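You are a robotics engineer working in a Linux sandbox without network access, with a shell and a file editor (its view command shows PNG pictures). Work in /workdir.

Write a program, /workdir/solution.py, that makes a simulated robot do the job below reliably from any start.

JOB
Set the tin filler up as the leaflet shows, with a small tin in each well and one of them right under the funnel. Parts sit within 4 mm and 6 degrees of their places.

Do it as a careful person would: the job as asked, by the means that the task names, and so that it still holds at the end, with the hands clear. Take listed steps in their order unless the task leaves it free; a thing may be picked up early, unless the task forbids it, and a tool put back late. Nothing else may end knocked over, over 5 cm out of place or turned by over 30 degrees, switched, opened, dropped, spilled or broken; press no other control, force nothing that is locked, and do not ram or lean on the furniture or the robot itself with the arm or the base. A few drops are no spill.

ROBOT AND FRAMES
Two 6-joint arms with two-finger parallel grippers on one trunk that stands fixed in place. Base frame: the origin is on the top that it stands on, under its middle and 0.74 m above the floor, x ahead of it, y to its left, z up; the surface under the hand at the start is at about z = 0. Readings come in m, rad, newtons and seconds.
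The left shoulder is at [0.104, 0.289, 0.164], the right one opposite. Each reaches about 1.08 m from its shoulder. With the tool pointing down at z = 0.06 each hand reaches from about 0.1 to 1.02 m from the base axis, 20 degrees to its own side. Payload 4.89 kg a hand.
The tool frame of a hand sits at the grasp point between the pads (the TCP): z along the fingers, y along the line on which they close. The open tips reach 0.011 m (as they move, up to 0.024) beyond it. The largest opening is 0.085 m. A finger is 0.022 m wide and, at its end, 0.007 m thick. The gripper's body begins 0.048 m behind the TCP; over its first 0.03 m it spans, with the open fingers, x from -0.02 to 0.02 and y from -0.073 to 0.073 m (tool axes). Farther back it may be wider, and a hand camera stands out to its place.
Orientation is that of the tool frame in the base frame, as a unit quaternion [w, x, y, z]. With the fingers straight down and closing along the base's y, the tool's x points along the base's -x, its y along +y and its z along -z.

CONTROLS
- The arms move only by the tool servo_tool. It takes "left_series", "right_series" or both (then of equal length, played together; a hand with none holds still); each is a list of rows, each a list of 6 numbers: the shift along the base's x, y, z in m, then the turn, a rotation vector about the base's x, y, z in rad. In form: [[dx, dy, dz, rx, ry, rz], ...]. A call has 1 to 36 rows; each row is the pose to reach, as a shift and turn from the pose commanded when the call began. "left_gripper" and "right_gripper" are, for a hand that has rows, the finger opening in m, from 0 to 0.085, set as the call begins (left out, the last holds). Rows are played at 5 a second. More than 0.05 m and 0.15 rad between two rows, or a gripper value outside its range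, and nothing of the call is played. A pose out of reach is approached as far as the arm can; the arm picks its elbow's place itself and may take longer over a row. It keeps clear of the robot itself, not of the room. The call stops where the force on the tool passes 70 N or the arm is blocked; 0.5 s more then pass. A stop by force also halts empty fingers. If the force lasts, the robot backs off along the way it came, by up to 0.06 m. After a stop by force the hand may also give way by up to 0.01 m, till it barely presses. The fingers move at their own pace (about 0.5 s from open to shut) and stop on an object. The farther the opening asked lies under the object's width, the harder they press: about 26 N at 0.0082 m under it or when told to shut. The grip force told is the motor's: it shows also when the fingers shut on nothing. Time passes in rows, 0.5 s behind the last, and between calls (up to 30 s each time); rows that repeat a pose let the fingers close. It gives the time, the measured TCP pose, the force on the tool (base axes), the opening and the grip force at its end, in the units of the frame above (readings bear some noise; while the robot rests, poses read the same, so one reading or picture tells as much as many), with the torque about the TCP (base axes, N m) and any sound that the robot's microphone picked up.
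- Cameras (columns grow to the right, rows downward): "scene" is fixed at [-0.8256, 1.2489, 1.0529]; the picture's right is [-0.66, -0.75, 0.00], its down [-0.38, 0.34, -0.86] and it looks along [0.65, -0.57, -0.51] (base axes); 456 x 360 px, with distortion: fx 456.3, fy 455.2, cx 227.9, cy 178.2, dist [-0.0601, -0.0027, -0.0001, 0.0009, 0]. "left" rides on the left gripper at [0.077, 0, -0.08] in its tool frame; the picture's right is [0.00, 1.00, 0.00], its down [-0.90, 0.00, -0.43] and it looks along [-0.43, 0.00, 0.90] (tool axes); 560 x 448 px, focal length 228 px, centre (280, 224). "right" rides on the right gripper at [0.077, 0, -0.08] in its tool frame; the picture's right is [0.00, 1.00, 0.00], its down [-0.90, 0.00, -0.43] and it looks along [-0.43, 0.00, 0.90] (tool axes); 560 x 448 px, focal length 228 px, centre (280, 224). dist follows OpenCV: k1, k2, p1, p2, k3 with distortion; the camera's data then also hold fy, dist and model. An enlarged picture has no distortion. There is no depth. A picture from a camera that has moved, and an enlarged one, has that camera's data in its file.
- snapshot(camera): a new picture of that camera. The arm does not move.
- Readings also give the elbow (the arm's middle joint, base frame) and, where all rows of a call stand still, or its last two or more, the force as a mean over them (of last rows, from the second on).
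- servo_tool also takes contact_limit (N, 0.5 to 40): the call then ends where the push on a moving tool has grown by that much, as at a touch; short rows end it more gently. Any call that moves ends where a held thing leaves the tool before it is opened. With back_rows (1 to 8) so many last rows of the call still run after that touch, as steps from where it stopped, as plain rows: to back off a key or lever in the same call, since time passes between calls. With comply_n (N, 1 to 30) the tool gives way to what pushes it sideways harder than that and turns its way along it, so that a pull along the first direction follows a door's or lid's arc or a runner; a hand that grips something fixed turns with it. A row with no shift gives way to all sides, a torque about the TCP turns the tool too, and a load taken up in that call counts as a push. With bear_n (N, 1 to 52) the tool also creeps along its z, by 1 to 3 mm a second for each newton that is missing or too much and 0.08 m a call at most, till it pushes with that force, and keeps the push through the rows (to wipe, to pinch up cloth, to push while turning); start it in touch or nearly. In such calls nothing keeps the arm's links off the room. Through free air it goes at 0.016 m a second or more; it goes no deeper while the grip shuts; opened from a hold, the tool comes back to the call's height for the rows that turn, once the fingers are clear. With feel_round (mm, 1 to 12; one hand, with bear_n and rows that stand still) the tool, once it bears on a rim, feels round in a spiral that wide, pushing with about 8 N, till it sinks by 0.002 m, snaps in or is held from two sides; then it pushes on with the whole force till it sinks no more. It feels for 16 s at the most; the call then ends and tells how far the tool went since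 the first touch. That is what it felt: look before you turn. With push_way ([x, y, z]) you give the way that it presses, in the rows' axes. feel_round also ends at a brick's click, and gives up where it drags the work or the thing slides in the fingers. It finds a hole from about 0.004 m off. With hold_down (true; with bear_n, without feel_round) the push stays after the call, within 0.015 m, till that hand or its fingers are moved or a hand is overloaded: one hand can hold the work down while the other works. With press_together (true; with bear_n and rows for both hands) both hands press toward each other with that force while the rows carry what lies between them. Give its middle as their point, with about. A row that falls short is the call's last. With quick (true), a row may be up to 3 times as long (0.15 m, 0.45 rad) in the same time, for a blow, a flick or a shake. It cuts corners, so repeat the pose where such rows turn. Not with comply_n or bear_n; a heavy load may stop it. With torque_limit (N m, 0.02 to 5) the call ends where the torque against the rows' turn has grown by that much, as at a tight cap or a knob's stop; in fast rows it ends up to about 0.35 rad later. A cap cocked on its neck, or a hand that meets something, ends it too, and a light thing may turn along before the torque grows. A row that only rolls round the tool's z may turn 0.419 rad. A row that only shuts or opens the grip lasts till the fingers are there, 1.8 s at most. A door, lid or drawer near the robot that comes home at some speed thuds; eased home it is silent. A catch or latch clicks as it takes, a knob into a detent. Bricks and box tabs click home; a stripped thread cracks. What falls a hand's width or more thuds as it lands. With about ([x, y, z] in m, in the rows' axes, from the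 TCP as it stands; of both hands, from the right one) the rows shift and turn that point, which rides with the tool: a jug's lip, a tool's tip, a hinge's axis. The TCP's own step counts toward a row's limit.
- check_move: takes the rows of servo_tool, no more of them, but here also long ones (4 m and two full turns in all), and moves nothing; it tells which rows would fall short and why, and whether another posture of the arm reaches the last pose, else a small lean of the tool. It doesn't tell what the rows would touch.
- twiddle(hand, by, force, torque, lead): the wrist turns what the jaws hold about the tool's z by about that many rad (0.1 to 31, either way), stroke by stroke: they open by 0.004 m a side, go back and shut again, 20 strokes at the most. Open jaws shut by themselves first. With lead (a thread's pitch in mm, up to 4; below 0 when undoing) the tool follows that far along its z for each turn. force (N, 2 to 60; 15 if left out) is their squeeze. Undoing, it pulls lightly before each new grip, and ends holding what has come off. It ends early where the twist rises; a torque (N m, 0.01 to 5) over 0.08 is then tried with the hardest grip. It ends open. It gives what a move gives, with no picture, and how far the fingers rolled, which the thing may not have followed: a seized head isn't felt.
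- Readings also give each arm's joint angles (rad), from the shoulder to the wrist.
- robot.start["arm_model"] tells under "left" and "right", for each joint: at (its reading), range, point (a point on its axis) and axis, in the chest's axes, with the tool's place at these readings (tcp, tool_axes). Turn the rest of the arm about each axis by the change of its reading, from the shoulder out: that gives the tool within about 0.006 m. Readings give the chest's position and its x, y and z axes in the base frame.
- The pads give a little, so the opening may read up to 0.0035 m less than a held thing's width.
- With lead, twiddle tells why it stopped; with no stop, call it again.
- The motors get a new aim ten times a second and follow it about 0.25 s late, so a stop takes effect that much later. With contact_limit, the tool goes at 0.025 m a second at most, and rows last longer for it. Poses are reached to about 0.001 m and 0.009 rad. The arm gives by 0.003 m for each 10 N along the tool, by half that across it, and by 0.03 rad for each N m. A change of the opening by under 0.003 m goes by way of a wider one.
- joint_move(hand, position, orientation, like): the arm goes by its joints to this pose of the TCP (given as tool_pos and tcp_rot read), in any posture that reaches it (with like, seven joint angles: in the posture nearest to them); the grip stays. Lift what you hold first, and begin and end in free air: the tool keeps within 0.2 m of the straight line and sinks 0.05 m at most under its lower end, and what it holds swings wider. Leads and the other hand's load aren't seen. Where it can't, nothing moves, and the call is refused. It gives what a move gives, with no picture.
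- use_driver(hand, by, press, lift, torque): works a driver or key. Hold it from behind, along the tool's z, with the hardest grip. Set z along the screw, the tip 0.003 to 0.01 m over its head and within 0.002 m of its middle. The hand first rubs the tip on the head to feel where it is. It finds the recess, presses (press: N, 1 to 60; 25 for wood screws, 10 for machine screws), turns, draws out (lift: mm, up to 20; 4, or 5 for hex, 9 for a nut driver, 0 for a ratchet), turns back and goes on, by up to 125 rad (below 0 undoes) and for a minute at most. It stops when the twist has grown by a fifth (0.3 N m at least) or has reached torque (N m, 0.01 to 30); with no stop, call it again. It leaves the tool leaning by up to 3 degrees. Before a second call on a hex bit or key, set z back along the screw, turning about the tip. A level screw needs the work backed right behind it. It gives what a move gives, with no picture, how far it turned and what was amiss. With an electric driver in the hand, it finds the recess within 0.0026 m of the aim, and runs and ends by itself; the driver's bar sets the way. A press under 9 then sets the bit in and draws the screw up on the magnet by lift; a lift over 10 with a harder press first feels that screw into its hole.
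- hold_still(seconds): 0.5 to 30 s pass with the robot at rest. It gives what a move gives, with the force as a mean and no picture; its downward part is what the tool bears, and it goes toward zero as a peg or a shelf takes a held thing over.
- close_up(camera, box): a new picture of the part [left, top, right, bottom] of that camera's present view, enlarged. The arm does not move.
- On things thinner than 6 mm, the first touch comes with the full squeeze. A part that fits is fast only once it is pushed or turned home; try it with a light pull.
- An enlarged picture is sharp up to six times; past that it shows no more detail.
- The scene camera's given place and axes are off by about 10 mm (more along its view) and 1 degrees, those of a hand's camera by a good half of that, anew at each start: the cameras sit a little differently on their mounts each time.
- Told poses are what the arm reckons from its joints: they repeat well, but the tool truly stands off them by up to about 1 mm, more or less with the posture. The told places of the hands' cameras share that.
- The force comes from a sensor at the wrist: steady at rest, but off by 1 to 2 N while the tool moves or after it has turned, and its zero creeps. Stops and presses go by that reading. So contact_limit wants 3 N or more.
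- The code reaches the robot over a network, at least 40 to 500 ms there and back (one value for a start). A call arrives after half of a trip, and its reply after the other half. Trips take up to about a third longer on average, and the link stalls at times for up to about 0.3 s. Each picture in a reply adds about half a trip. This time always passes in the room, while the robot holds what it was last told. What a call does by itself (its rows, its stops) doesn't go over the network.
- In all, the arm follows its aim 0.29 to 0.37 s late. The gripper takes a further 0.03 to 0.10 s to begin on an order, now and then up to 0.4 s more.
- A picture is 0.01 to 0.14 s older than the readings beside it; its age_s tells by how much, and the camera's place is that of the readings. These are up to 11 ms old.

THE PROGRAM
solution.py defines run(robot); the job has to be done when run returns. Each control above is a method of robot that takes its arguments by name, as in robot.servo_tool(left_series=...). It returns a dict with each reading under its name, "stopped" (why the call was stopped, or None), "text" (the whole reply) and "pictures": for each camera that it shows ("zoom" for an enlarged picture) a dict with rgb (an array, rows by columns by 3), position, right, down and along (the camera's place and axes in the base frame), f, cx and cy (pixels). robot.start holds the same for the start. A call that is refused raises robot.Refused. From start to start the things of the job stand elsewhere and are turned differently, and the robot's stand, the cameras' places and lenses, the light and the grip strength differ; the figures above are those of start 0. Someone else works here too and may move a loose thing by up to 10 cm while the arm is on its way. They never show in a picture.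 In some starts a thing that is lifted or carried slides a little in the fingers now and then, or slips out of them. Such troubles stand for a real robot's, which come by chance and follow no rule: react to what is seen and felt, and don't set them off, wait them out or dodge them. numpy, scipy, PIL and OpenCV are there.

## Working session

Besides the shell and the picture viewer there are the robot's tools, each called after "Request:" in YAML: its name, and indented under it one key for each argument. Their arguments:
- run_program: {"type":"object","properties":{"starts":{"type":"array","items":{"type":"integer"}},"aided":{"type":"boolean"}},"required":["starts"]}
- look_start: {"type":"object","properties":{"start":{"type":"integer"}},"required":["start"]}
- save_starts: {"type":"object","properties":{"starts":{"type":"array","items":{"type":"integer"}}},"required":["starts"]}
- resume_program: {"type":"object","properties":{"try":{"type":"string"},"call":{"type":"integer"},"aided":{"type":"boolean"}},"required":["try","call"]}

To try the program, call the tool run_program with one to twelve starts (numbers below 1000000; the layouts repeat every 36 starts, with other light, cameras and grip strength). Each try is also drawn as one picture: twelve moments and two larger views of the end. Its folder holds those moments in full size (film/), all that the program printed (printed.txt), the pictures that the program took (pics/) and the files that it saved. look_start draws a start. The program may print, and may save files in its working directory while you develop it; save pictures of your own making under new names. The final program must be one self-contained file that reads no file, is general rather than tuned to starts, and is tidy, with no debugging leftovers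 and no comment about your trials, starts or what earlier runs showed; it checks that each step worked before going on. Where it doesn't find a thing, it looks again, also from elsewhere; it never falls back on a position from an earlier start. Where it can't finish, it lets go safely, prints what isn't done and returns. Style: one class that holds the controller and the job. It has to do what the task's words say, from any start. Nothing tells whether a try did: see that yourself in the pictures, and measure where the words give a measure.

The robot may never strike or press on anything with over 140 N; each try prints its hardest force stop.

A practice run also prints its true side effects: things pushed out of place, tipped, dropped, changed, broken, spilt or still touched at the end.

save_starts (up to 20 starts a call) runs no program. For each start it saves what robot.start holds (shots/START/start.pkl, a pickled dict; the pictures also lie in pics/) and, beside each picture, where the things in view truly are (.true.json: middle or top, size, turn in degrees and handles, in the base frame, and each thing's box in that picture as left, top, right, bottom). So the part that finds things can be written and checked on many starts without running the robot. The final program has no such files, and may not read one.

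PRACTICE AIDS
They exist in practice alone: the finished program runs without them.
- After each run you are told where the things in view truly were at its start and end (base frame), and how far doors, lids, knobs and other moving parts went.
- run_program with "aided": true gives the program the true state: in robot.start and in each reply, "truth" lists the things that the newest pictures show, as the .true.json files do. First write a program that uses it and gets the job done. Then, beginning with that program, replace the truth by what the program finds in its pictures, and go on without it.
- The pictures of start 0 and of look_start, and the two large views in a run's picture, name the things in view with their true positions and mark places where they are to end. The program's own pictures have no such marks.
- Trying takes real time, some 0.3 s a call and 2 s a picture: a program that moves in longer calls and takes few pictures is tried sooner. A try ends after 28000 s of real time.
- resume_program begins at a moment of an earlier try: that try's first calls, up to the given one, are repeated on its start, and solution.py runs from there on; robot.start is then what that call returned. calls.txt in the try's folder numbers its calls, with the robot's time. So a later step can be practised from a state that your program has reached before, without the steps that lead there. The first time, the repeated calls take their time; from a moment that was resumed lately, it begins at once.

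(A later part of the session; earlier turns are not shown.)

```bash
cd /workdir && cat src/h_job.py
```

```text
    # ------------------------------------------------------------ planning

    def loose(self):
        return [thing for thing in self.things if thing.kind in SEATS and not self.seated(thing)]

    def obstructed(self, form, frame, others, lowest):
        """Whether one of the others is in the way of a shape that goes straight up from a little above a pose."""
        skin = apply(frame, form.skin)
        near = [other for other in others if np.linalg.norm((middle_of(other) - apply(frame, form.middle))[:2])
                < form.radius + other.form.radius]
        if not near:
            return False
        swept = skin + np.arange(lowest, 0.1, 0.004)[:, None, None] * UP
        tree = cKDTree(np.concatenate([*map(skin_of, near)]), balanced_tree=False)
        return tree.query(swept, distance_upper_bound=0.002)[0].min() < 0.002

    def column(self, hand, tool):
        """The arm's postures at a pose and on the ways to and from it."""
        joints = arm_joints(hand, [shifted(start, UP * rise) for start in (tool, tool @ BACK) for rise in (0, 0.06, 0.12)])
        return joints[~np.isnan(joints).any(1)]

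    def grip_costs(self, hand, tools, width, around, leeway):
        """How awkward each of these poses is: the open hand comes along its fingers, the loaded one from above."""
        room = np.full(len(tools), np.inf)
        fine = np.flatnonzero((tools[:, 2, 2] < 0.05) & (np.abs(tools[:, 2, 1]) < 0.55))
        stages = [(opening_for(width, leeway), back, 0) for back in (0, 0.2, 0.5, 1)]
        stages += [(opening_for(width, leeway), 1, rise) for rise in (0.02, 0.05, 0.08, 0.12)]
        stages += [(width, 0, rise) for rise in (0, 0.015, 0.04, 0.07, 0.11, 0.15)]
        for opening, back, rise in stages:
            moved = [shifted(tool @ pose(back * BACK[:3, 3]), UP * rise) for tool in tools[fine]]
            here = self.slack_at(hand, moved, hand_balls(opening), around, True)
            room[fine] = np.minimum(room[fine], here if back or rise else 0.05)
            fine = fine[here >= -leeway]
        joints, costs = arm_joints(hand, tools[fine]), np.full(len(tools), np.inf)
        strain = np.maximum(0.35 - np.minimum(joints - JOINT_LOW, JOINT_HIGH - joints), 0).sum(1)
        costs[fine] = (500 * np.maximum(0.006 - room[fine], 0) + 4 * strain + 3 * np.abs(tools[fine, 2, 1])
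                       + np.maximum(2 - joints[:, 2], 0))
        return costs

    def plan(self, thing, goals, leeway=0.0, leave_out=()):
        """The hand, the grip and the tool poses that best take a thing to one of the goals, or None."""
        others = without(self.loose(), thing, *leave_out)
        goals = [goal for goal in goals if not self.obstructed(thing.form, goal, others, 0)]
        if not goals or not leeway and self.obstructed(thing.form, thing.pose, others, 0.012):
            return None
        step = 180 if thing.kind == "bridge" else 15
        angles = np.arange(0, 360, step)
        allowed = np.tile((angles[:, None] - angles) % SYMMETRY.get(thing.kind, step) == 0, len(goals))
        around = {hand: self.surroundings(hand, [thing, *leave_out], other_arm=False) for hand in HANDS}
        best = None
        for (rank, (grip, width)), hand in itertools.product(enumerate(grips_of(thing.kind)), HANDS):
            takes = thing.pose @ spins(step) @ grip
            if best and 0.3 * rank >= best.cost:
                break
            failures = [sum(old.hand == hand and apart(take, old.take, 0.01, 0.2) < 1 for old in self.mishaps) for take in takes]
            take_costs = (0.3 * rank + np.take([0, 1, np.inf], failures, mode="clip")
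                          + self.grip_costs(hand, takes, width, around[hand], leeway))
            if take_costs.min() >= (best.cost if best else np.inf):
                continue
            puts = (np.array(goals)[:, None] @ spins(step) @ grip).reshape(-1, 4, 4)
            effort = cdist(*(np.nan_to_num(arm_joints(hand, tools)) for tools in (takes, puts)), "cityblock")
            total = take_costs[:, None] + self.grip_costs(hand, puts, width, around[hand], leeway) + 0.2 * effort
            total[~allowed] = np.inf
            loaded = np.r_[hand_balls(OPEN), load_balls(thing.form, inverse(grip))]
            while total.min() < (best.cost if best else np.inf):
                take, put = np.unravel_index(total.argmin(), total.shape)
                if not self.parkings(hand, self.column(hand, takes[take]), loaded):
                    total[take] = np.inf
                elif not self.parkings(hand, self.column(hand, puts[put]), loaded):
                    total[:, put] = np.inf
                else:
                    best = Record(cost=total[take, put], hand=hand, thing=thing, width=width, take=takes[take], put=puts[put],
                                  opening=opening_for(width, leeway), goal=goals[put // len(angles)], loaded=loaded)
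        return best

    def spare_places(self, thing):
        """Where a thing can wait for a new grip: a list of upright poses, and a list of lying ones."""
        if any(sits_in(thing, holder) for holder in self.holders(thing.kind)):
            return []
        upright, lying = ([shifted(frame, spot) for spot in self.clearing for frame in resting_poses(thing.kind, tilts, 0)[::3]
                           if frame[0, 2] < 0.1] for tilts in ([0], LYING.get(thing.kind, [])))
        return [self.holders(thing.kind) or upright, lying]

    def hemmed_in(self):
        """The loose parts that would be hard to get at once the posts and the bridge stand."""
        gantry = apply(self.seats("bridge")[0], FORMS["bridge"].skin[::5])
        return [thing for thing in self.loose() if thing.kind in ("funnel", "plunger") and self.spare_places(thing)
                and cdist(gantry[:, :2], skin_of(thing)[:, :2]).min() < 0.05]

    def next_move(self, thing, seats):
        """A plan that seats a thing, or else one that moves a neighbour or the thing itself to a spare place."""
        for other, leeway in itertools.product(self.hemmed_in() if thing.kind == "post" else [], LEEWAYS):
            aside = self.plan(other, self.holders(other.kind), leeway)
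            if aside:
                return aside
        spots = np.array([middle_of(thing), *(seat[:3, 3] for seat in seats)])[:, :2]
        near = [other for other in without(self.loose(), thing) if self.spare_places(other)
                and cdist(spots, skin_of(other)[:, :2]).min() < thing.form.radius + 0.06]
        groups = [[], *([other] for other in near), *[near] * (len(near) > 1)]
        for leeway, goals, group in itertools.product(LEEWAYS, [seats, *self.spare_places(thing)], groups):
            plan = self.plan(thing, goals, leeway, group)
            if plan and not group:
                return plan
            for other in group if plan else []:
                for spares in self.spare_places(other):
                    aside = self.plan(other, spares, leeway)
                    if aside:
                        return aside
        raise Setback(f"no grip takes a {thing.kind} to its place")

    # ------------------------------------------------------------ picking and placing

    def grasp(self, plan):
        """Closes in on a thing, checking at each stage that it is still there, and grips it."""
        hand, thing = plan.hand, plan.thing
        self.make_way(hand, self.column(hand, plan.take), plan.loaded)
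        self.travel(hand, self.above(hand, plan.take @ BACK))
        for stage in (BACK, pose(), pose()):
            view = self.look(hand, middle_of(thing), thing.form.radius + 0.015)
            shift = (self.expect(thing, [view], freedom([0.004, 0.004, 0], 0)) - thing.pose)[:3, 3]
            ray = unit(middle_of(thing) - view.camera[:3, 3])
            shift = (shift - ray * (ray @ shift)) * (1 - UP)  # one view tells little about the distance
            plan.take = shifted(plan.take, shift)
            self.relocate(thing, shifted(thing.pose, shift))
            if not self.glide(hand, plan.take @ stage, limit=7, opening=plan.opening):
                raise Setback(f"the fingers met something beside a {thing.kind}")
        self.set_fingers(hand, plan.width - 0.009)
        if not -0.005 < self.width(hand) - plan.width < 0.003:
            self.set_fingers(hand, plan.opening)
            raise Setback(f"the fingers did not close on a {thing.kind}")
        self.held[hand] = Record(thing=thing, width=plan.width, opening=plan.opening, source=self.tool(hand),
                                 grip=inverse(self.tool(hand)) @ thing.pose)

    def rise(self, hand):
        """Draws a hand up to where it can travel; an empty one goes back along its fingers first."""
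        tool, around = self.tool(hand), self.surroundings(hand, other_arm=False)
        if self.slack_at(hand, [tool], self.carried(hand), around)[0] < -0.004:
            here, behind = self.slack_at(hand, [tool, tool @ BACK], hand_balls(self.width(hand)), around, True)
            if not self.held[hand] and behind > min(here, 0) - 0.006:
                self.glide(hand, tool @ BACK)
            if not self.glide(hand, self.above(hand, self.tool(hand)), 18):
                raise Setback(f"the {hand} hand is caught on something")

    def watch(self, hand, helper, goal):
        """Measures how the held thing lies in the fingers, by both hands' cameras, tied to what stands at its goal."""
        hold, tool = self.held[hand], self.tool(hand)
        form, ends = hold.thing.form, np.array([middle_of(hold.thing), apply(goal, hold.thing.form.middle)])
        radius = form.radius + np.linalg.norm(ends[0] - ends[1]) / 2 + 0.025
        views = [self.look(each, ends.mean(0), radius) for each in (hand, helper) if each]
        self.register(views)
        masks = [explained(view, self.standing()) for view in views]
        free = freedom([0.003, 0.001, 0.003], [0.0, 0.08, 0.04 * (not form.round)], tool[:3, :3])
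        pads, best = tool @ pose(0.012 * UP), (0.0, None)
        slides = [0] + [-far * up for far in (0.008, 0.016, 0.024, 0.032, 0.04) for up in (UP, tool[:3, :3] @ hold.source[2, :3])]
        for pivoted, slide in itertools.product((0, 0.15, -0.15, 0.3, -0.3, 0.5, -0.5), slides):
            guess = pads @ pose(axes=turn(EY * pivoted)) @ inverse(pads) @ shifted(hold.thing.pose, slide)
            result = fit(views, form, guess, free, (0.008, 0.003, 0.0012), self.standing(), pads[:3, 3])
            best = max(best, (support(views, masks, hold.thing.kind, result), result.pose), key=lambda entry: entry[0])
            if best[0] > 0.27:
                break
        if best[0] < 0.12:
            raise Setback(f"a {hold.thing.kind} lies askew in the fingers")
        hold.thing.pose, hold.grip = best[1], inverse(tool) @ best[1]

    def home_pose(self, plan, rise=0.0):
        """The tool's pose that has the held thing at its goal, or this much above it."""
        return shifted(seated_pose(plan.thing, plan.goal), UP * rise) @ inverse(self.held[plan.hand].grip)

    def bring(self, plan):
        """Takes the held thing high over its goal, and the other hand to where it can watch. Tells that hand, or None."""
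        hand, thing = plan.hand, plan.thing
        self.rise(hand)
        self.make_way(hand, self.column(hand, plan.put), self.carried(hand))
        self.travel(hand, self.above(hand, shifted(plan.put, UP * (DEPTH[thing.kind] / 1000 + 0.01))))
        return self.go_and_see([OTHER[hand]], make_thing(thing.kind, shifted(plan.goal, UP * 0.025)),
                               [apply(plan.put, CAMERA_MOUNT[:3, 3])], self.column(hand, plan.put))

    def replan(self, plan):
        """Chooses the hand's last pose anew for a thing that has moved in the fingers."""
        hand, grip = plan.hand, self.held[plan.hand].grip
        puts = self.home_pose(plan) @ grip @ spins(SYMMETRY.get(plan.thing.kind, 15)) @ inverse(grip)
        costs = self.grip_costs(hand, puts, plan.width, self.surroundings(hand, other_arm=False), LEEWAYS[-1])
        costs += [apart(put, plan.put, 1, 1) for put in puts]
        if costs.min() == np.inf:
            raise Setback(f"a {plan.thing.kind} lies askew in the fingers")
        plan.put = puts[costs.argmin()]

    def line_up(self, plan, helper, hover):
        """Steers the held thing by sight till it hangs just over its goal. Tells the hand that watches."""
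        hand = plan.hand
        for looseness in (1, 1, 1, 1.5, 2, 3):
            self.watch(hand, helper, plan.goal)
            if apart(self.tool(hand), self.home_pose(plan, hover), 0.002, 0.03) < looseness:
                return helper
            if apart(plan.put, self.home_pose(plan), 0.015, 0.12) > 1:
                self.replan(plan)
                helper = self.bring(plan)
                continue
            level = self.home_pose(plan, max((self.tool(hand) - self.home_pose(plan))[2, 3], hover))
            if apart(self.tool(hand), level, 0.004, 0.04) > 1:
                self.glide(hand, level)
            self.glide(hand, self.home_pose(plan, hover))
        raise Setback(f"a {plan.thing.kind} does not line up with its place")

    def carry(self, plan):
        """Takes the held thing to its goal and lowers it by touch till it is home. Tells the hand that watches."""
        hand, hover = plan.hand, ENTRY[plan.thing.kind] / 1000 + 0.006
        helper = self.bring(plan)
        for attempt in range(4):
            helper = self.line_up(plan, helper, hover)
            bottom = shifted(self.home_pose(plan), 0.0015 * (attempt > 1) * heading(self.random.uniform(0, 2 * np.pi)))
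            self.glide(hand, shifted(bottom, (hover - 0.003) * UP))
            for limit, tolerance in ((5, 0.0015), (14, 0.0035)):
                self.glide(hand, shifted(bottom, -0.002 * UP), limit)
                short = self.tool(hand)[2, 3] - bottom[2, 3]
                if short < tolerance:
                    return helper
            self.glide(hand, shifted(self.tool(hand), UP * (hover - short)), 25)
        raise Setback(f"a {plan.thing.kind} does not go into its place")

    def let_go(self, hand):
        hold, self.held[hand] = self.held[hand], None
        self.set_fingers(hand, hold.opening - 0.001)
        self.rise(hand)

    def put_back(self, hand):
        """Lowers a held thing till it rests, if possible where it came from, and lets go."""
        hold = self.held[hand]
        if apart(self.tool(hand), shifted(hold.source, UP * (self.tool(hand) - hold.source)[2, 3]), 0.01, 0.1) > 1:
            self.glide(hand, self.above(hand, self.tool(hand)), 18)
            self.try_travel(hand, self.above(hand, hold.source))
        self.glide(hand, shifted(self.tool(hand), -UP * (skin_of(hold.thing)[:, 2].min() + 0.002)), 4)
        self.let_go(hand)

    def move(self, plan):
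        """Carries a plan out, and checks where the thing has come to rest."""
        thing, helper = plan.thing, None
        self.grasp(plan)
        if thing.kind == "turntable" and apart(thing.pose, plan.goal, 0.004, np.inf) < 1:
            self.glide(plan.hand, seated_pose(thing, plan.goal) @ inverse(self.held[plan.hand].grip))
        else:
            if thing.kind == "turntable" and not self.clearing:
                self.clearing = [thing.pose[:3, 3] + [x, y, 0] for x, y in ((-0.04, 0), (0.02, 0.04), (0.02, -0.04))]
            helper = self.carry(plan)
        self.let_go(plan.hand)
        views = [self.look(each, middle_of(thing), thing.form.radius + 0.035) for each in (plan.hand, helper) if each]
        self.register(views, [thing])
        if not helper or not self.remeasure(thing, views) or not sits_in(thing, plan.goal):
            self.inspect(thing)

    # ------------------------------------------------------------ the job

    def do_step(self, kind):
        """Brings one more part of this kind into its place, or nearer to it."""
        base = self.kit("base")[0]
        waiting = sorted((thing for thing in self.loose() if thing.kind == kind),
                         key=lambda thing: np.linalg.norm(middle_of(thing) - base.pose[:3, 3]))
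        thing = waiting[self.setbacks // 2 % len(waiting)]
        self.inspect(thing)
        if not self.seated(thing):
            seats = [seat for seat in self.seats(kind) if not any(sits_in(other, seat) for other in self.kit(kind))]
            plan = self.next_move(thing, seats)
            if plan.thing is not thing:
                self.inspect(plan.thing)
                plan = self.next_move(thing, seats)
            self.mishaps.append(plan)
            self.move(plan)
            if sits_in(plan.thing, plan.goal):
                self.mishaps.pop()

    def recover(self):
        """Brings both hands, empty, into free air and the arms into their usual posture."""
        for hand in HANDS:
            if self.held[hand]:
                self.put_back(hand)
            joints = self.joints(hand)
            if wrist_lead(joints) < 0.02 or (joints < JOINT_LOW - 0.2).any() or (joints > JOINT_HIGH + 0.2).any():
                self.unwind(hand)
            self.rise(hand)

    def finish(self):
        """Lets go of whatever is held and folds both arms away."""
        for _ in range(3):
            try:
                self.recover()
                for hand in HANDS:
                    self.make_way(hand, [self.joints(hand)], self.carried(hand), True)
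                return
            except Setback as setback:
                print("Setback:", setback)

    def work(self):
        """Follows the leaflet; the work so far is reviewed after each setback, before the bridge and at the end."""
        reviewed, progress = True, 0
        for _ in range(90):
            left = self.steps_left()
            absent = [kind for kind in SEATS if self.missing(kind) and (kind == left[0] or not self.setbacks)]
            if reviewed and not left or self.setbacks > 11:
                break
            try:
                self.recover()
                if self.missing("base"):
                    self.take_stock()
                elif absent:
                    self.find(absent[0])
                elif not reviewed:
                    self.review()
                    reviewed = True
                else:
                    self.do_step(left[0])
                    reviewed = self.steps_left()[:1] not in ([], ["bridge"])
            except Setback as setback:
                print("Setback:", setback)
                self.setbacks += 1
                reviewed = False
            if sum(map(self.seated, self.things)) > progress:
                progress, self.setbacks = progress + 1, 0
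        self.finish()
        left = self.steps_left()
        print("Not in place: " + ", ".join(left) if left else "The tin filler is set up." + " It is not checked." * (not reviewed))


def run(robot):
    TinFiller(robot).work()
```

```bash
cd /workdir && cat tr.sh; ./tr.sh 023_start110; cat runs/023_start110/printed.txt; ls runs/023_start110 | head -5
```

```text
#!/bin/bash
# tr.sh RUN from to [width] : trace lines by call number ; tr.sh RUN : the setbacks
f=$(ls -d /workdir/runs/$1)/trace.txt
if [ -z "$2" ]; then grep -E 'raised|Trace|Error' $f | awk '{k=$1; if(k!=p) print; p=k}' | cut -c1-140; else
awk -F'[][ ]' -v a=$2 -v b=$3 '$2>=a && $2<=b' $f | grep -v -E '   ~|register' | sed -e 's/stopped in row \([0-9]*\) ([a-z]* hand): /STOP\1 /; s/the force on the tool changed by as much as was asked.*/touch/; s/; the commanded.*//; s/ c[0-9]*\]/]/; s/  */ /g; s/\[ /[/g; s/.t_limit.: /L/; s/.gripper.: /G/' | cut -c1-${4:-200}; fi
[150 335s c137] lose raised Setback('a tin has been moved')
[339 830s c295] carry raised Setback('a plunger lies askew in the fingers')
[358 914s c311] lose raised Setback('a plunger is not where it was')
[417 1067s c354] lose raised Setback('a plunger slipped out of the fingers')
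Setback: a tin has been moved
Setback: a plunger lies askew in the fingers
Setback: a plunger is not where it was
Setback: a plunger slipped out of the fingers
The tin filler is set up.
calls 472 pics 202 t 1267 cpu 444
calls.txt
film
film.png
log.pkl
o046_refit_base.jpg
```

```bash
cd /workdir && ./tr.sh 023_start110 310 440 170 | grep -v -E 'travel|rise' | cut -c1-170
```

```text
[310 762s] . r 14 [339.4 139.5 -245.6] {G0.085} lag [-0.3 -0.9 -0.1 -2.2 -1.5 7.8] F [-0.2 0. 1.1] w85.2 g0.0 
[312 762s] fit funnel [311, 312] sup 0.44 share 1.55 moved [-0.7 0.1 -0.1] err[0.4 0.1 0.6] T0.2/0
[313 767s] . l 11 [0.5 0.2 -51.6] {L10} lag [-0.5 -0.6 0.2 -1.7 1.3 -2.8] F [0.3 0.2 -0.6] w55.6 g35.2 
[315 767s] fit funnel [314, 315] sup 0.41 share 1.50 moved [0.1 -0.3 0.3] err[0.5 0.6 0.1] T0.2/0
[316 770s] . l 1 [-0.2 0.1 -3.2] {L10} lag [-0.1 0.4 -0. 0.1 0.4 -0. ] F [-0.4 -0.3 -1. ] w55.6 g35.0 
[317 772s] . l 5 [-0.1 0. -25. ] {L5} lag [-0.4 0.3 -2.2 -0.4 0.7 -0. ] F [-0.4 0.2 0.4] w55.6 g35.2 STOP5 touch
[317 772s] let_go left
[318 773s] . l 3 [0. 0. 0.] {G0.067} lag [0.8 0.4 0. 0. 0. 0. ] F [0.6 0.7 -0.2] w66.8 g0.1 
[320 773s] refit funnel [319, 320] sup 0.41 share 1.47 moved [0. 0.3 -0.3] err[-0.3 0.4 -0.2] T0.4/0
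[320 773s] do_step plunger
[320 773s] confirm plunger
[321 781s] . l 24 [-26.4 91.5 50.7] {G0.085} lag [0.1 -0.9 0.4 1.8 1.6 -3.4] F [-5.4 -4.2 -2.3] w85.2 g0.1 
[322 784s] . l 13 [-18.5 46.2 -42. ] {G0.085} lag [-0. 0. -0.4 1.9 -5.5 2.8] F [-6.7 -6.4 -2.7] w85.2 g0.2 
[324 789s] . l 14 [-105.5 28.2 -0.1] {G0.085} lag [0.1 0.2 0.5 2.1 -1. -1.8] F [-4. -3. -1.6] w85.2 g0.0 
[325 789s] refit plunger [323, 325] sup 0.43 share 1.85 moved [-0.1 -0.2 -0.8] err[1.1 -0.2 0.2] T90.1/90
[325 789s] plan plunger 1 0.0 [] none
[325 789s] plan plunger 1 0.0 [] none
[325 789s] plan plunger 15 0.0 [] right 9.19 0.006 take [335.7 229.4 52.1] [1.6 2.1 -9.7] put [445.2 -235.5 33.4] [-1. 2.9 -9.5]
[325 789s] grasp
[326 800s] . l 13 [-113.8 14.8 406.8] {G0.085} lag [-0.2 -0.4 -0.7 2.8 3.4 3.2] F [-1.5 -2.7 -1.9] w85.2 g0.0 
[327 804s] . r 11 [-145.5 307.8 -161.1] {G0.085} lag [-0.1 -0.3 0.5 2.1 -3.6 1.7] F [-0.1 -0.8 1.3] w85.2 g0.1 
[328 804s] fit plunger [328] sup 0.36 share 1.00 moved [-0.1 -0.1 0. ] err[1. -0.3 0.2] T90.1/90
[329 807s] . r 12 [-0.2 -0.5 -59.8] {L7, G0.018} lag [-0.1 -0. -0.4 -5.6 5.5 1.5] F [-0.1 0.2 -0.1] w17.6 g0.1 
[330 807s] fit plunger [330] sup 0.24 share 0.49 moved [-0.2 0.1 0. ] err[0.7 -0.2 0.2] T90.1/90
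[331 810s] . r 8 [6. 8.2 -38.6] {L7, G0.018} lag [-0.1 -0. 0.3 -1.1 0.8 0.8] F [-0.3 0.4 -0.1] w17.6 g0.1 
[332 810s] fit plunger [332] sup 0.26 share 0.44 moved [-0.1 0.2 0. ] err[0.7 -0.1 0.2] T90.1/90
[333 811s] . r 1 [-0.1 0. 0.1] {L7, G0.018} lag [-0.1 0.1 -0. 3.6 -5.8 -8.5] F [0.1 0.1 0.3] w17.6 g0.0 
[334 813s] . r 3 [0. 0. 0.] {G0.0} lag [0. 0. -0.1 -0.7 -2.1 1.6] F [0.3 -0.5 -0.1] w6.0 g33.2 
[334 813s] carry
[335 818s] . r 24 [0.2 0.2 120. ] {L18} lag [0.3 0.5 -0.6 1. 5.6 0.6] F [-0.2 0.1 -0.8] w5.6 g33.5 
[336 826s] . r 24 [109.4 -465.2 -34.8] {} lag [0.1 0. 0.4 2.7 -0.2 3.2] F [0.4 1.1 -0.4] w5.6 g33.7 
[337 830s] . l 17 [363. -321.9 -411.4] {G0.085} lag [-0.2 0.8 0.6 -2.1 -7.3 1.8] F [0.7 2.2 0.5] w85.2 g0.1 
[339 830s] fit plunger [338, 339] sup 0.04 share 1.11 moved [1.6 -2.3 -0.6] err[5. -12.8 8.2] T69.9/115
[339 830s] fit plunger [338, 339] sup 0.05 share 1.14 moved [1.2 -3. -2.3] err[4.6 -13.5 -1.6] T72.4/115
[339 830s] fit plunger [338, 339] sup 0.04 share 1.19 moved [0.7 -2.5 -2.2] err[1.4 -11.4 -0.8] T72.5/115
[339 830s] fit plunger [338, 339] sup 0.08 share 1.19 moved [1.4 -3.2 -2.1] err[4.8 -13.7 -9.3] T75.4/115
[339 830s] fit plunger [338, 339] sup 0.05 share 1.20 moved [-0.2 -0.3 -1.2] err[-2.2 -7.6 -7.2] T75.3/115
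[339 830s] fit plunger [338, 339] sup 0.07 share 1.21 moved [1.3 -1.9 2.7] err[4.7 -12.4 -12.6] T71.3/115
[339 830s] fit plunger [338, 339] sup 0.05 share 1.18 moved [1.2 -3.2 -0. ] err[-3.4 -8.8 -13.4] T75.3/115
[339 830s] fit plunger [338, 339] sup 0.05 share 1.21 moved [1.4 -2.9 4.7] err[4.8 -13.4 -18.5] T68.7/115
[339 830s] fit plunger [338, 339] sup 0.04 share 1.22 moved [-0. 1.4 -3.1] err[-7.3 -2.7 -23.9] T73.9/115
[339 830s] fit plunger [338, 339] sup 0.05 share 1.25 moved [-1. 1.7 -2. ] err[2.4 -8.8 -33.3] T71.3/115
[339 830s] fit plunger [338, 339] sup 0.04 share 1.33 moved [0.8 -2.5 -5.1] err[-9.1 -5. -33.2] T72.8/115
[339 830s] fit plunger [338, 339] sup 0.02 share 1.06 moved [-1.5 5.1 -1.1] err[1.9 -5.3 3.4] T81.3/115
[339 830s] fit plunger [338, 339] sup 0.06 share 1.14 moved [1.3 -2.1 -1.2] err[5. -13.7 -4.7] T79.0/115
[339 830s] fit plunger [338, 339] sup 0.04 share 1.16 moved [-0.6 1.4 -1.2] err[0.5 -8.5 -4.4] T83.4/115
[339 830s] fit plunger [338, 339] sup 0.05 share 1.18 moved [-0.2 0. -0.6] err[3.9 -12.7 -12. ] T84.6/115
[339 830s] fit plunger [338, 339] sup 0.05 share 1.21 moved [-0.2 -1.3 -2.1] err[-1.4 -10.7 -12.9] T81.9/115
[339 830s] fit plunger [338, 339] sup 0.04 share 1.19 moved [-1. 1.4 6.3] err[3.4 -12.4 -13. ] T82.4/115
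[339 830s] fit plunger [338, 339] sup 0.06 share 1.22 moved [0.2 0.2 -3.3] err[-3.3 -8.7 -21.8] T83.6/115
[339 830s] fit plunger [338, 339] sup 0.05 share 1.26 moved [-1.7 4. -2.6] err[3.2 -11. -29.8] T77.7/115
[339 830s] fit plunger [338, 339] sup 0.05 share 1.34 moved [-0.1 -1.7 -2.8] err[-5.9 -10. -28.9] T84.6/115
[339 830s] fit plunger [338, 339] sup 0.04 share 1.51 moved [-0.7 0.2 -3.5] err[4.5 -15.9 -38.6] T79.6/115
[339 830s] fit plunger [338, 339] sup 0.04 share 1.35 moved [-0.5 2.8 -1.1] err[-8.7 -5. -34.9] T76.7/115
[339 830s] fit plunger [338, 339] sup 0.06 share 1.09 moved [1.4 -4.4 0.8] err[5. -15.5 13.9] T62.5/115
[339 830s] fit plunger [338, 339] sup 0.06 share 1.15 moved [1.3 -2.4 0.6] err[4.6 -12.4 5.7] T64.2/115
[339 830s] fit plunger [338, 339] sup 0.06 share 1.25 moved [-2.2 5.7 -3.7] err[-1.5 -2.8 2.3] T65.0/115
[339 830s] fit plunger [338, 339] sup 0.05 share 1.19 moved [0.9 -1.9 -1. ] err[3.8 -10.8 -3.8] T63.0/115
[339 830s] fit plunger [338, 339] sup 0.06 share 1.21 moved [-1.3 0.7 2.1] err[-3.7 -5.1 1.2] T63.1/115
[339 830s] fit plunger [338, 339] sup 0.04 share 1.19 moved [0.1 0.5 -7.2] err[2.6 -7.3 -17.9] T64.8/115
[339 830s] fit plunger [338, 339] sup 0.04 share 1.17 moved [0.3 -0.9 1.3] err[-5.1 -4.2 -6.5] T64.6/115
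[339 830s] fit plunger [338, 339] sup 0.04 share 1.19 moved [0.4 -0.7 0.7] err[2.6 -7.3 -18. ] T64.7/115
[339 830s] fit plunger [338, 339] sup 0.03 share 1.18 moved [0.1 -0.5 -3.5] err[-8.3 -1.1 -18.2] T63.4/115
[339 830s] fit plunger [338, 339] sup 0.04 share 1.21 moved [-0.2 0.7 1.8] err[1.6 -4.8 -24.7] T63.5/115
[339 830s] fit plunger [338, 339] sup 0.06 share 1.18 moved [-0.3 1. 1.2] err[-11.7 3. -20.5] T64.1/115
[339 830s] fit plunger [338, 339] sup 0.04 share 1.07 moved [0.2 2. -6.1] err[3.8 -9.1 -5.9] T94.4/115
[339 830s] fit plunger [338, 339] sup 0.03 share 1.10 moved [-0.6 1.8 -0.8] err[3.7 -11.5 -8.3] T92.4/115
[339 830s] fit plunger [338, 339] sup 0.04 share 1.05 moved [-0.1 3.5 0.9] err[1.5 -8.1 -6.6] T93.7/115
[339 830s] fit plunger [338, 339] sup 0.04 share 1.18 moved [0.4 1.2 4.3] err[5.4 -14.4 -10.7] T88.5/115
[339 830s] fit plunger [338, 339] sup 0.06 share 1.18 moved [-1.3 2.5 0.8] err[-1.6 -9.6 -14.5] T93.8/115
[339 830s] fit plunger [338, 339] sup 0.03 share 1.47 moved [1.9 -5.4 0.5] err[7.7 -23.2 -22.2] T88.5/115
[339 830s] fit plunger [338, 339] sup 0.06 share 1.26 moved [-1.2 2.5 2.1] err[-3.5 -10.2 -20.9] T90.4/115
[339 830s] fit plunger [338, 339] sup 0.02 share 1.52 moved [-0.6 0.1 1.6] err[5.8 -19.9 -28.8] T89.2/115
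[339 830s] fit plunger [338, 339] sup 0.04 share 1.42 moved [0.4 -0.8 0.1] err[-3.9 -14.1 -30.6] T89.3/115
[339 830s] fit plunger [338, 339] sup 0.03 share 1.58 moved [-1.8 5.9 -2.7] err[5.4 -16.4 -40.7] T84.4/115
[339 830s] fit plunger [338, 339] sup 0.04 share 1.45 moved [0.7 -1.8 2.7] err[-5.6 -15.7 -35.8] T84.1/115
[339 830s] fit plunger [338, 339] sup 0.05 share 1.09 moved [-0.2 0.7 -0.1] err[3.8 -11.7 17. ] T53.4/115
[339 830s] fit plunger [338, 339] sup 0.08 share 1.13 moved [1.6 -4.8 1.3] err[4.9 -15. 10.7] T57.5/115
[339 830s] fit plunger [338, 339] sup 0.06 share 1.20 moved [2.3 -6.4 -0.6] err[3. -15.2 10.2] T51.5/115
[339 830s] fit plunger [338, 339] sup 0.06 share 1.18 moved [-2.2 7. -2.5] err[0.4 -0.9 -0.6] T57.6/115
[339 830s] fit plunger [338, 339] sup 0.06 share 1.24 moved [-0.1 1.3 -4.5] err[-2.7 -3.9 -0.1] T57.8/115
[339 830s] fit plunger [338, 339] sup 0.07 share 1.20 moved [1.3 -2.9 0.7] err[3.1 -8.6 -5.1] T55.8/115
[339 830s] fit plunger [338, 339] sup 0.05 share 1.18 moved [1.6 -4.3 0.7] err[-4.3 -6. -1.2] T58.3/115
[339 830s] fit plunger [338, 339] sup 0.04 share 1.22 moved [2.4 -2.7 1.9] err[3.5 -6.1 -11.5] T54.1/115
[339 830s] fit plunger [338, 339] sup 0.05 share 1.17 moved [0.4 -0.3 2.6] err[-8.8 1.6 -5.7] T53.5/115
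[339 830s] fit plunger [338, 339] sup 0.03 share 1.20 moved [-0.3 1.5 0.1] err[0.1 0.3 -21. ] T58.6/115
[339 830s] fit plunger [338, 339] sup 0.03 share 1.18 moved [0.5 -1.2 -5.5] err[-12. 4.3 -20.1] T56.5/115
[339 830s] fit plunger [338, 339] sup 0.05 share 1.03 moved [-0.7 1.3 -1.1] err[3.4 -11.4 -6.3] T103.0/115
[339 830s] fit plunger [338, 339] sup 0.02 share 1.14 moved [0.1 -1.1 3.5] err[5.4 -17.5 -8.8] T102.1/115
[339 830s] fit plunger [338, 339] sup 0.07 share 1.16 moved [-3.1 8.2 -1.7] err[-0.5 -6.6 -14.6] T96.5/115
[339 830s] fit plunger [338, 339] sup 0.02 share 1.39 moved [0.5 0.3 3.6] err[6.9 -19.8 -15.7] T105.2/115
[339 830s] fit plunger [338, 339] sup 0.02 share 1.42 moved [-0. -0.8 -0.7] err[1.1 -17.6 -21.2] T100.4/115
[339 830s] fit plunger [338, 339] sup 0.02 share 1.48 moved [-1.4 3.5 3.7] err[6.3 -20.2 -22.6] T97.0/115
[339 830s] fit plunger [338, 339] sup 0.04 share 1.37 moved [-2.4 4.5 3.4] err[-2.7 -14.3 -24.7] T97.7/115
[339 830s] fit plunger [338, 339] sup 0.02 share 1.62 moved [-1.1 2.2 3.2] err[7.8 -25.1 -30.2] T98.5/115
[339 830s] fit plunger [338, 339] sup 0.03 share 1.58 moved [0.4 -0.1 0.4] err[-1.4 -20.9 -35.3] T99.7/115
[339 830s] fit plunger [338, 339] sup 0.01 share 1.73 moved [-0.8 3.2 -3.8] err[9.2 -27.8 -44.1] T99.0/115
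[339 830s] fit plunger [338, 339] sup 0.02 share 1.67 moved [0.8 -2.3 0.8] err[-2.5 -25.1 -42.5] T100.1/115
[339 830s] fit plunger [338, 339] sup 0.06 share 1.06 moved [1.8 -4.4 -1.6] err[6.7 -19.4 20.6] T45.8/115
[339 830s] fit plunger [338, 339] sup 0.06 share 1.16 moved [-1.4 3.5 -0.7] err[2.2 -7.8 14.5] T44.6/115
[339 830s] fit plunger [338, 339] sup 0.06 share 1.16 moved [-0.4 1.7 -0.2] err[0.8 -8.5 16.7] T45.0/115
[339 830s] fit plunger [338, 339] sup 0.05 share 1.16 moved [0.4 -1.7 -1.5] err[2.9 -9.3 6.6] T41.4/115
[339 830s] fit plunger [338, 339] sup 0.06 share 1.19 moved [-0.6 1.3 2.7] err[-3.1 -4.3 14.2] T46.6/115
[339 830s] fit plunger [338, 339] sup 0.07 share 1.19 moved [1.8 -3.9 -0.6] err[3.1 -7.9 0.5] T45.1/115
[339 830s] fit plunger [338, 339] sup 0.04 share 1.18 moved [-0.7 0.6 -1.6] err[-6.9 -0.3 4.5] T43.8/115
[339 830s] fit plunger [338, 339] sup 0.06 share 1.18 moved [-0.3 -0.4 -0.4] err[-0.2 -0.7 -6.3] T46.1/115
[339 830s] fit plunger [338, 339] sup 0.05 share 1.17 moved [-0.2 0.5 -0.6] err[-10. 4.4 0.2] T43.5/115
[339 830s] fit plunger [338, 339] sup 0.05 share 1.20 moved [1.4 -2.7 -0.1] err[0.4 0.6 -13. ] T39.5/115
[339 830s] fit plunger [338, 339] sup 0.03 share 1.17 moved [-0.5 2.4 -1.7] err[-14. 10.9 -6.2] T40.0/115
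[339 830s] carry raised Setback('a plunger lies askew in the fingers')
[339 830s] do_step raised Setback('a plunger lies askew in the fingers')
[339 830s] put_back right
[340 852s] . r 3 [-0.2 -0.3 10.1] {L18} lag [-0.1 -0.3 0.4 -2.2 -3.6 -1.8] F [-0.1 -0.2 -0.9] w5.6 g33.2 
[341 857s] . l 17 [-363.1 321.8 411.7] {G0.085} lag [0.8 -0.2 0.1 3.5 4.5 1.2] F [-1.5 -1.8 -1.8] w85.2 g0.0 
[342 864s] . r 25 [-108.8 465.8 24.3] {} lag [0.3 -0.2 0. 0.7 -4.8 -0.4] F [-0.4 0. -0.5] w5.6 g33.6 
[343 869s] . r 26 [-0.2 0.2 -127.2] {L4} lag [-0.4 0. -33.3 -2.8 1.7 2. ] F [-0.9 -0.1 -0.2] w5.6 g33.0 STOP21 touch
[343 869s] let_go right
[344 870s] . r 3 [0. 0. 0.] {G0.017} lag [0. 0. 0. 0. 0. 0.] F [-0.4 0. -0.2] w16.8 g0.0 
[345 873s] . r 8 [-5.8 -8.4 38.7] {L10} lag [-0.6 0.7 -0.4 0. 0. 0. ] F [0.1 0. -0.5] w16.8 g0.1 
[346 875s] . r 9 [0.4 -0.5 40.3] {L18} lag [0.8 -0.5 0.3 0. 0. 0. ] F [0.4 -0.3 0. ] w16.8 g0.1 
[346 875s] review
[347 881s] . r 17 [-23.8 -214.6 32.2] {G0.085} lag [-0.3 0.6 0.3 3.1 1.8 -1.3] F [1.4 0.2 -0.2] w85.2 g0.2 
[349 886s] . r 15 [4.2 147.9 -19.5] {G0.085} lag [-0. -1. 0.1 -2.9 0.9 1.4] F [4. -1.3 -1.8] w85.2 g0.0 
[351 893s] . r 22 [-0.1 -218.4 0.5] {G0.085} lag [0.4 0.7 -0.1 1.5 2.1 -3.6] F [1.7 -0.3 0.5] w85.2 g0.0 
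[352 893s] refit base [348, 350, 352] sup 0.48 share 1.90 moved [-0.2 -0.1 0. ] err[0.7 0.3 1.2] T0.0/0 Y-90.0/-90.0
[352 893s] refit turntable [348, 350, 352] sup 0.33 share 2.12 moved [0.3 0.1 0. ] err[0.2 1. 0. ] T0.0/0 Y150.1/30.0
[352 893s] refit tin [348, 350, 352] sup 0.36 share 2.70 moved [-0.4 0.3 0. ] err[0.3 1. 0. ] T0.0/0
[352 893s] refit tin [348, 350, 352] sup 0.31 share 2.43 moved [-1. 0. 0.] err[-0.3 0.5 0. ] T0.0/0
[352 893s] refit tin [348, 350, 352] sup 0.37 share 2.67 moved [-0.3 -0.5 0. ] err[0.5 0.7 0. ] T0.0/0
[352 893s] refit bridge [348, 350, 352] sup 0.28 share 1.81 moved [0.6 0.2 -0.1] err[0.5 0.6 -0.1] T0.4/0 Y90.0/90.0
[352 893s] refit funnel [348, 350, 352] sup 0.34 share 2.37 moved [0.2 0.2 -0.7] err[-0.1 0.6 -0.7] T0.5/0
[352 893s] do_step plunger
[352 893s] confirm plunger
[353 903s] . r 8 [5.3 237.2 5.7] {G0.085} lag [0.2 -0.7 0.2 7. 1.7 2.6] F [0.8 -0.4 0.8] w85.2 g0.1 
[355 907s] . r 14 [-32.8 77.1 10. ] {G0.085} lag [-0.6 0.2 -0.8 -6.2 5.3 3.5] F [2.3 -0.4 -1.2] w85.2 g0.0 
[356 907s] refit plunger [354, 356] sup 0.08 share 1.90 moved [-4.7 -0.5 0.2] err[-2.8 -4. 15. ] T92.3/123
[357 914s] . r 22 [99.5 -38.8 -9.6] {G0.085} lag [-0.4 0.2 0.1 -2.4 0.1 -3.8] F [-0.4 0.4 0.2] w85.2 g0.1 
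[358 914s] refit plunger [354, 356, 358] sup 0.06 share 2.92 moved [-3.5 1.2 -1.8] err[-1.7 -2.2 13.1] T89.5/123
[358 914s] lose raised Setback('a plunger is not where it was')
[358 914s] do_step raised Setback('a plunger is not where it was')
[358 914s] find plunger
[359 916s] . r 3 [-0.2 0.2 -22. ] {G0.085} lag [0.2 0.3 -0.2 -0.1 -0.2 1.4] F [-0.7 0.3 0.6] w85.2 g0.1 
[361 921s] . r 14 [-105.6 -28.2 -0.1] {G0.085} lag [0.5 -0.1 0.7 0.5 -1.1 3.3] F [1.7 -0.1 0. ] w85.2 g0.0 
[363 926s] . r 14 [10.6 83.3 9.5] {G0.085} lag [0.4 0.2 -0.2 -0.5 -1.7 -0.5] F [2.9 -0.4 -2.1] w85.2 g0.2 
[365 929s] . r 10 [28.3 12.5 170.2] {G0.085} lag [-0.5 -0.1 -0.1 0.2 4.4 1.7] F [3.3 0.5 -2.9] w85.2 g0.0 
[366 929s] search plunger ['0.29@[314.9 253.9 44.7]T123', '0.12@[310.7 246.6 52.1]T130', '0.11@[308.4 247.8 50.4]T130', '0.10@[314.8 250.6 60.9]T93', '0.10@[286.9 286.8 2
[366 929s] confirm plunger
[367 946s] . r 18 [-68.1 -64.2 -172.9] {G0.085} lag [0. -0.4 0.1 -1.4 4.5 1.3] F [1.8 0. 0.1] w85.2 g0.1 
[369 951s] . r 14 [105.8 -28.3 -0.1] {G0.085} lag [-0.1 0.3 -0.5 -1.5 9.3 -6.3] F [0.1 -0.4 0.2] w85.2 g0.1 
[370 951s] refit plunger [368, 370] sup 0.35 share 1.76 moved [-0.5 0.1 0.3] err[0.5 0. 0. ] T123.3/123
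[370 951s] review
[371 956s] . r 14 [-46.9 -180.2 28.2] {G0.085} lag [0.3 0.1 -0.1 -7.3 -3.9 5.8] F [2.2 -0.2 -0.3] w85.2 g0.0 
[373 961s] . r 14 [28.6 105.6 -0.3] {G0.085} lag [-0.2 0.2 0.4 2.5 -1.7 -2.4] F [3.6 -1.1 -1.9] w85.2 g0.0 
[375 967s] . r 19 [-24.5 -176. -19. ] {G0.085} lag [0.4 -0.6 -0.4 0.9 0.6 4.1] F [1.7 -0.4 0.8] w85.2 g0.0 
[376 967s] refit base [372, 374, 376] sup 0.48 share 1.75 moved [0.1 0.1 0. ] err[0.8 0.3 1.2] T0.0/0 Y-89.9/-90.0
[376 967s] refit turntable [372, 374, 376] sup 0.32 share 2.12 moved [-0.2 -0.1 0. ] err[0.2 1. 0. ] T0.0/0 Y150.1/30.0
[376 967s] refit tin [372, 374, 376] sup 0.35 share 2.75 moved [-0.1 -0.2 0. ] err[0.4 0.9 0. ] T0.0/0
[376 967s] refit tin [372, 374, 376] sup 0.29 share 2.47 moved [-0. -0.4 0. ] err[0.1 0.3 0. ] T0.0/0
[376 967s] refit tin [372, 374, 376] sup 0.35 share 2.74 moved [-0. -0. 0.] err[0.7 0.7 0. ] T0.0/0
[376 967s] refit bridge [372, 374, 376] sup 0.31 share 1.86 moved [-0.2 -0.2 0.1] err[0.4 0.4 0.1] T0.9/0 Y89.9/90.0
[376 967s] refit funnel [372, 374, 376] sup 0.32 share 2.46 moved [-0.4 -0.2 -0.4] err[-0.2 0.4 -0.4] T0.4/0
[376 967s] do_step plunger
[376 967s] confirm plunger
[377 976s] . r 8 [4.1 240.6 -9.2] {G0.085} lag [-0.5 -0.2 0.5 2.8 2.3 -6.2] F [0.9 0.1 0.6] w85.2 g0.1 
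[379 981s] . r 14 [-33. 77.1 10. ] {G0.085} lag [-0.3 0.3 0.4 -1.6 0.9 0.8] F [2.3 -0.5 -1.4] w85.2 g0.1 
[380 981s] refit plunger [378, 380] sup 0.38 share 1.94 moved [0.2 -0.2 0.2] err[0.7 -0.2 0.2] T123.2/123
[380 981s] plan plunger 1 0.0 [] none
[380 981s] plan plunger 1 0.0 [] none
[380 981s] plan plunger 15 0.0 [] right 9.64 0.006 take [329.5 237.5 84.3] [0.4 -0.4 -10. ] put [448.9 -327. 31.9] [-2.3 7.1 -6.7]
[380 981s] grasp
[381 991s] . r 19 [46.1 -15. -25.9] {G0.085} lag [-0. -0.1 -0.3 -0.9 -5.5 0.8] F [0. 0. -0.3] w85.2 g0.0 
[382 991s] fit plunger [382] sup 0.36 share 0.96 moved [0.1 -0.1 0. ] err[0.7 -0.3 0.2] T123.2/123
[383 993s] . r 4 [-0. -0.1 -20. ] {L7, G0.018} lag [0.2 0.1 0. -1.3 -3.1 2.3] F [0.2 0.2 0.3] w17.6 g0.1 
[384 993s] fit plunger [384] sup 0.31 share 0.57 moved [-0.2 0.1 0. ] err[0.6 -0.1 0.2] T123.2/123
[385 996s] . r 8 [1.4 -1.5 -39.9] {L7, G0.018} lag [-0.3 -0. 0.1 -4.5 8.8 0. ] F [0.2 0.1 0. ] w17.6 g0.0 
[386 996s] fit plunger [386] sup 0.28 share 0.45 moved [-0.2 0.1 0. ] err[0.3 -0.1 0.2] T123.2/123
[387 998s] . r 1 [-0.3 0. 0. ] {L7, G0.018} lag [-0.4 0. 0. -1.4 0.9 0.2] F [-0.1 0.3 0.1] w17.6 g0.1 
[388 999s] . r 3 [0. 0. 0.] {G0.0} lag [1.2 0.1 -0.3 7.1 1.2 0.1] F [0.2 -0.3 -0.2] w6.0 g34.7 
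[388 999s] carry
[389 1005s] . r 27 [-0.5 -0. 130.1] {L18} lag [-0.4 -0. 0.3 0.4 -2. -0.5] F [0.3 -0.1 -1.3] w6.0 g34.7 
[390 1014s] . r 29 [120.1 -564.5 -78.5] {} lag [0.3 0.1 -0.4 2.7 -1. -0.5] F [0.9 -0.4 1.1] w6.0 g34.8 
[391 1018s] . l 17 [376.2 -379.2 -325.9] {G0.085} lag [0. 0.6 0.2 -0.1 -0.8 -0.1] F [1.2 1.1 -0.3] w85.2 g0.1 
[393 1018s] fit plunger [392, 393] sup 0.31 share 1.04 moved [-0.6 1.8 0.4] err[0.2 0.3 0. ] T71.9/72
[394 1023s] . r 15 [0.8 -1.3 -73.5] {L10} lag [0.1 -0.5 -0.1 -2.7 1.5 -1.6] F [0.4 0. -0.1] w6.0 g34.7 
[396 1023s] fit plunger [395, 396] sup 0.37 share 1.03 moved [-0.3 -0.8 -0.3] err[0.6 -0.2 0.3] T72.1/72
[397 1025s] . r 1 [0.4 0.6 -2.9] {L10} lag [-0.8 0. -0.3 2.9 1.6 -1.4] F [-0.4 -0.3 -0.3] w6.0 g34.1 
[398 1028s] . r 7 [-0.1 -0.1 -30.1] {L5} lag [0.4 0.5 -2. -1. 1.4 0.4] F [0.6 0.6 1.2] w6.0 g34.2 STOP7 touch
[398 1028s] let_go right
[399 1029s] . r 3 [0. 0. 0.] {G0.017} lag [0. 0. 0. 0. 0. 0.] F [0.4 0.1 -0.3] w16.8 g0.1 
[400 1032s] . r 9 [9.1 -28.3 26.8] {L10} lag [0. 0. 0.2 0. 0. 0. ] F [-0.1 0. -0.4] w16.8 g0.1 
[401 1036s] . r 18 [-0. -0. 89.9] {L18} lag [0.5 -0.2 0.5 0. 0. 0. ] F [0.2 -0.1 -0.1] w16.8 g0.1 
[403 1036s] refit plunger [402, 403] sup 0.45 share 2.00 moved [0.7 -0. -0.6] err[0.9 -0.2 0.1] T72.1/72
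[403 1036s] do_step plunger
[403 1036s] confirm plunger
[404 1040s] . l 3 [0.5 -0.4 -25.1] {G0.085} lag [0.4 -0.1 -0.5 -2.7 -3.3 4. ] F [0.8 1.1 0.6] w85.2 g0.1 
[406 1044s] . r 11 [5.7 55.2 1.1] {G0.085} lag [-0.6 -0.4 -1.1 0.7 -3.8 1.4] F [-1.1 -0.2 -1. ] w85.2 g0.0 
[407 1044s] refit plunger [405, 407] sup 0.46 share 1.87 moved [-0.5 0. -0.3] err[0.5 -0.1 -0.2] T71.9/72
[407 1044s] plan plunger 1 0.0 [] right 1.56 0.024 take [420.8 -238.8 52.8] [0.6 -2. -9.8] put [395.6 33.4 187.2] [2.2 8.4 -5. ]
[407 1044s] grasp
[408 1052s] . l 17 [-376.5 379.6 350.9] {G0.085} lag [-0.2 0.3 0.3 -1.1 5.7 0.6] F [-1.1 -1.6 -1.3] w85.2 g0.1 
[409 1054s] . r 8 [-46. 70.4 -7.8] {G0.085} lag [0.1 -0.1 0.7 1.8 0.2 1.7] F [-0.6 -0.2 -1.1] w85.2 g0.1 
[410 1054s] fit plunger [410] sup 0.27 share 0.85 moved [0.4 0.2 0. ] err[0.8 0.1 -0.2] T71.9/72
[411 1057s] . r 10 [0.4 -0. -49.9] {L7, G0.0356} lag [-0. 0.5 -0.2 -0.3 -1.3 -0.7] F [-0.3 0.3 0.2] w36.0 g0.0 
[412 1057s] fit plunger [412] sup 0.27 share 0.85 moved [0. -0. 0.] err[0.8 0. -0.2] T71.9/72
[413 1060s] . r 9 [2.6 -7.9 -39.1] {L7, G0.0356} lag [-0.1 -0. 0.2 -1.6 -2.5 0.6] F [-0.2 0. -0.1] w36.0 g0.1 
[414 1060s] fit plunger [414] sup 0.28 share 0.83 moved [-0.3 0.1 0. ] err[0.5 0.1 -0.2] T71.9/72
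[415 1062s] . r 1 [-0.3 0.1 0. ] {L7, G0.0356} lag [-0.4 0. -0.3 -1.1 1.5 0.2] F [-0.3 0. 0. ] w36.0 g0.2 
[416 1063s] . r 3 [0. 0. 0.] {G0.0146} lag [0.3 -0.2 0. 7.9 4.1 -0.2] F [0. -0.4 -0.3] w23.6 g28.7 
[416 1063s] carry
[417 1067s] . r 17 [0. 0.1 80.1] {L18} lag [0.2 -0.2 14. -4.2 -1.8 -0.8] F [0.4 0.7 0. ] w14.0 g0.1 STOP16 the held thing left the tool
[417 1067s] lose raised Setback('a plunger slipped out of the fingers')
[417 1067s] carry raised Setback('a plunger slipped out of the fingers')
[417 1067s] do_step raised Setback('a plunger slipped out of the fingers')
[418 1070s] . r 9 [-2.5 8.1 39.1] {L10} lag [0.6 -0.1 -0.3 0. 0. 0. ] F [0. 0.1 -0.6] w14.0 g0.1 
[419 1071s] . r 3 [-0.4 0.1 10.2] {L18} lag [-0.5 0.3 0.2 0. 0. 0. ] F [-0.3 0. 0.1] w14.0 g0.1 
[419 1071s] find plunger
[420 1077s] . r 22 [-19.5 11.3 -13.8] {G0.085} lag [0.1 0.3 0.3 4.4 -1.1 3.7] F [3.5 -1. -0.8] w85.2 g0.1 
[421 1079s] . r 4 [-1.6 1. -0.7] {G0.085} lag [0.1 -0.4 -0.4 0.6 2.9 -1.1] F [4.1 -1.2 -0.4] w85.2 g0.2 
[423 1083s] . r 14 [105.6 -28.3 -0. ] {G0.085} lag [-0.7 0.3 0.2 -0.9 3.7 -3.5] F [4.3 -0.7 -1.8] w85.2 g0.1 
[425 1090s] . r 22 [-45.6 -86.8 2.8] {G0.085} lag [0.3 -0.3 0.1 1.2 -2.5 -2.7] F [2.1 0.5 -0.9] w85.2 g0.0 
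[426 1093s] . r 14 [-21.5 -28.9 -2.7] {G0.085} lag [-0.1 0.1 0.5 -0.5 -4.7 2.1] F [0.6 0.1 1.3] w85.2 g0.0 
[428 1098s] . r 14 [-77.3 77.3 0.1] {G0.085} lag [0.6 0. -0.3 0.9 1.1 0.5] F [2.9 -0.7 0.4] w85.2 g0.1 
[429 1098s] search plunger ['0.32@[456.3 -301.2 24.7]T72', '0.11@[450.5 -251.1 41.9]T111', '0.09@[446.4 -302.5 33. ]T85', '0.06@[324.9 -443.1 64.1]T163', '0.03@[335.1 -47
[429 1098s] confirm plunger
[431 1114s] . r 14 [98.3 -49.5 -3.8] {G0.085} lag [-0.7 -0.2 -0.3 -2.5 -0.2 0. ] F [0.3 -0.2 0.6] w85.2 g0.1 
[432 1114s] refit plunger [430, 432] sup 0.34 share 1.89 moved [-0.2 0.1 0.4] err[1.1 -0.1 0.1] T71.7/72
[432 1114s] review
[433 1119s] . r 11 [-149.6 340.7 38.8] {G0.085} lag [0.6 0.2 -0.2 4.4 1.2 0.4] F [2.3 -0.7 1. ] w85.2 g0.0 
[435 1124s] . r 15 [3.8 147.4 -19.4] {G0.085} lag [-0.6 -0.4 0.3 0.5 7. -5.1] F [4.2 -1.4 0.3] w85.2 g0.1 
[437 1131s] . r 22 [-0.2 -218.3 0.4] {G0.085} lag [0.4 0.6 0.1 7.9 7.3 3.8] F [2. -0.3 1.4] w85.2 g0.1 
[438 1131s] refit base [434, 436, 438] sup 0.49 share 1.90 moved [-0.2 -0. 0. ] err[0.6 0.3 1.2] T0.0/0 Y-89.9/-90.0
[438 1131s] refit turntable [434, 436, 438] sup 0.33 share 2.11 moved [0. 0.1 0. ] err[0.1 1.1 0. ] T0.0/0 Y150.1/30.0
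[438 1131s] refit tin [434, 436, 438] sup 0.35 share 2.70 moved [-0.2 0.1 0. ] err[0.1 1. 0. ] T0.0/0
[438 1131s] refit tin [434, 436, 438] sup 0.30 share 2.44 moved [-0.4 0.3 0. ] err[-0.3 0.7 0. ] T0.0/0
[438 1131s] refit tin [434, 436, 438] sup 0.37 share 2.67 moved [-0.1 -0. 0. ] err[0.5 0.8 0. ] T0.0/0
[438 1131s] refit bridge [434, 436, 438] sup 0.27 share 1.82 moved [0.2 0.3 0. ] err[0.4 0.6 0. ] T0.5/0 Y90.0/90.0
[438 1131s] refit funnel [434, 436, 438] sup 0.32 share 2.37 moved [0.1 0.1 -0.6] err[-0.2 0.5 -0.6] T0.5/0
[438 1131s] do_step plunger
[438 1131s] confirm plunger
[439 1141s] . r 15 [78.6 -198.5 -29.1] {G0.085} lag [-0.1 -0.1 -0.1 -7.1 -1.8 2.4] F [2.9 -0.7 0.1] w85.2 g0.1 
```

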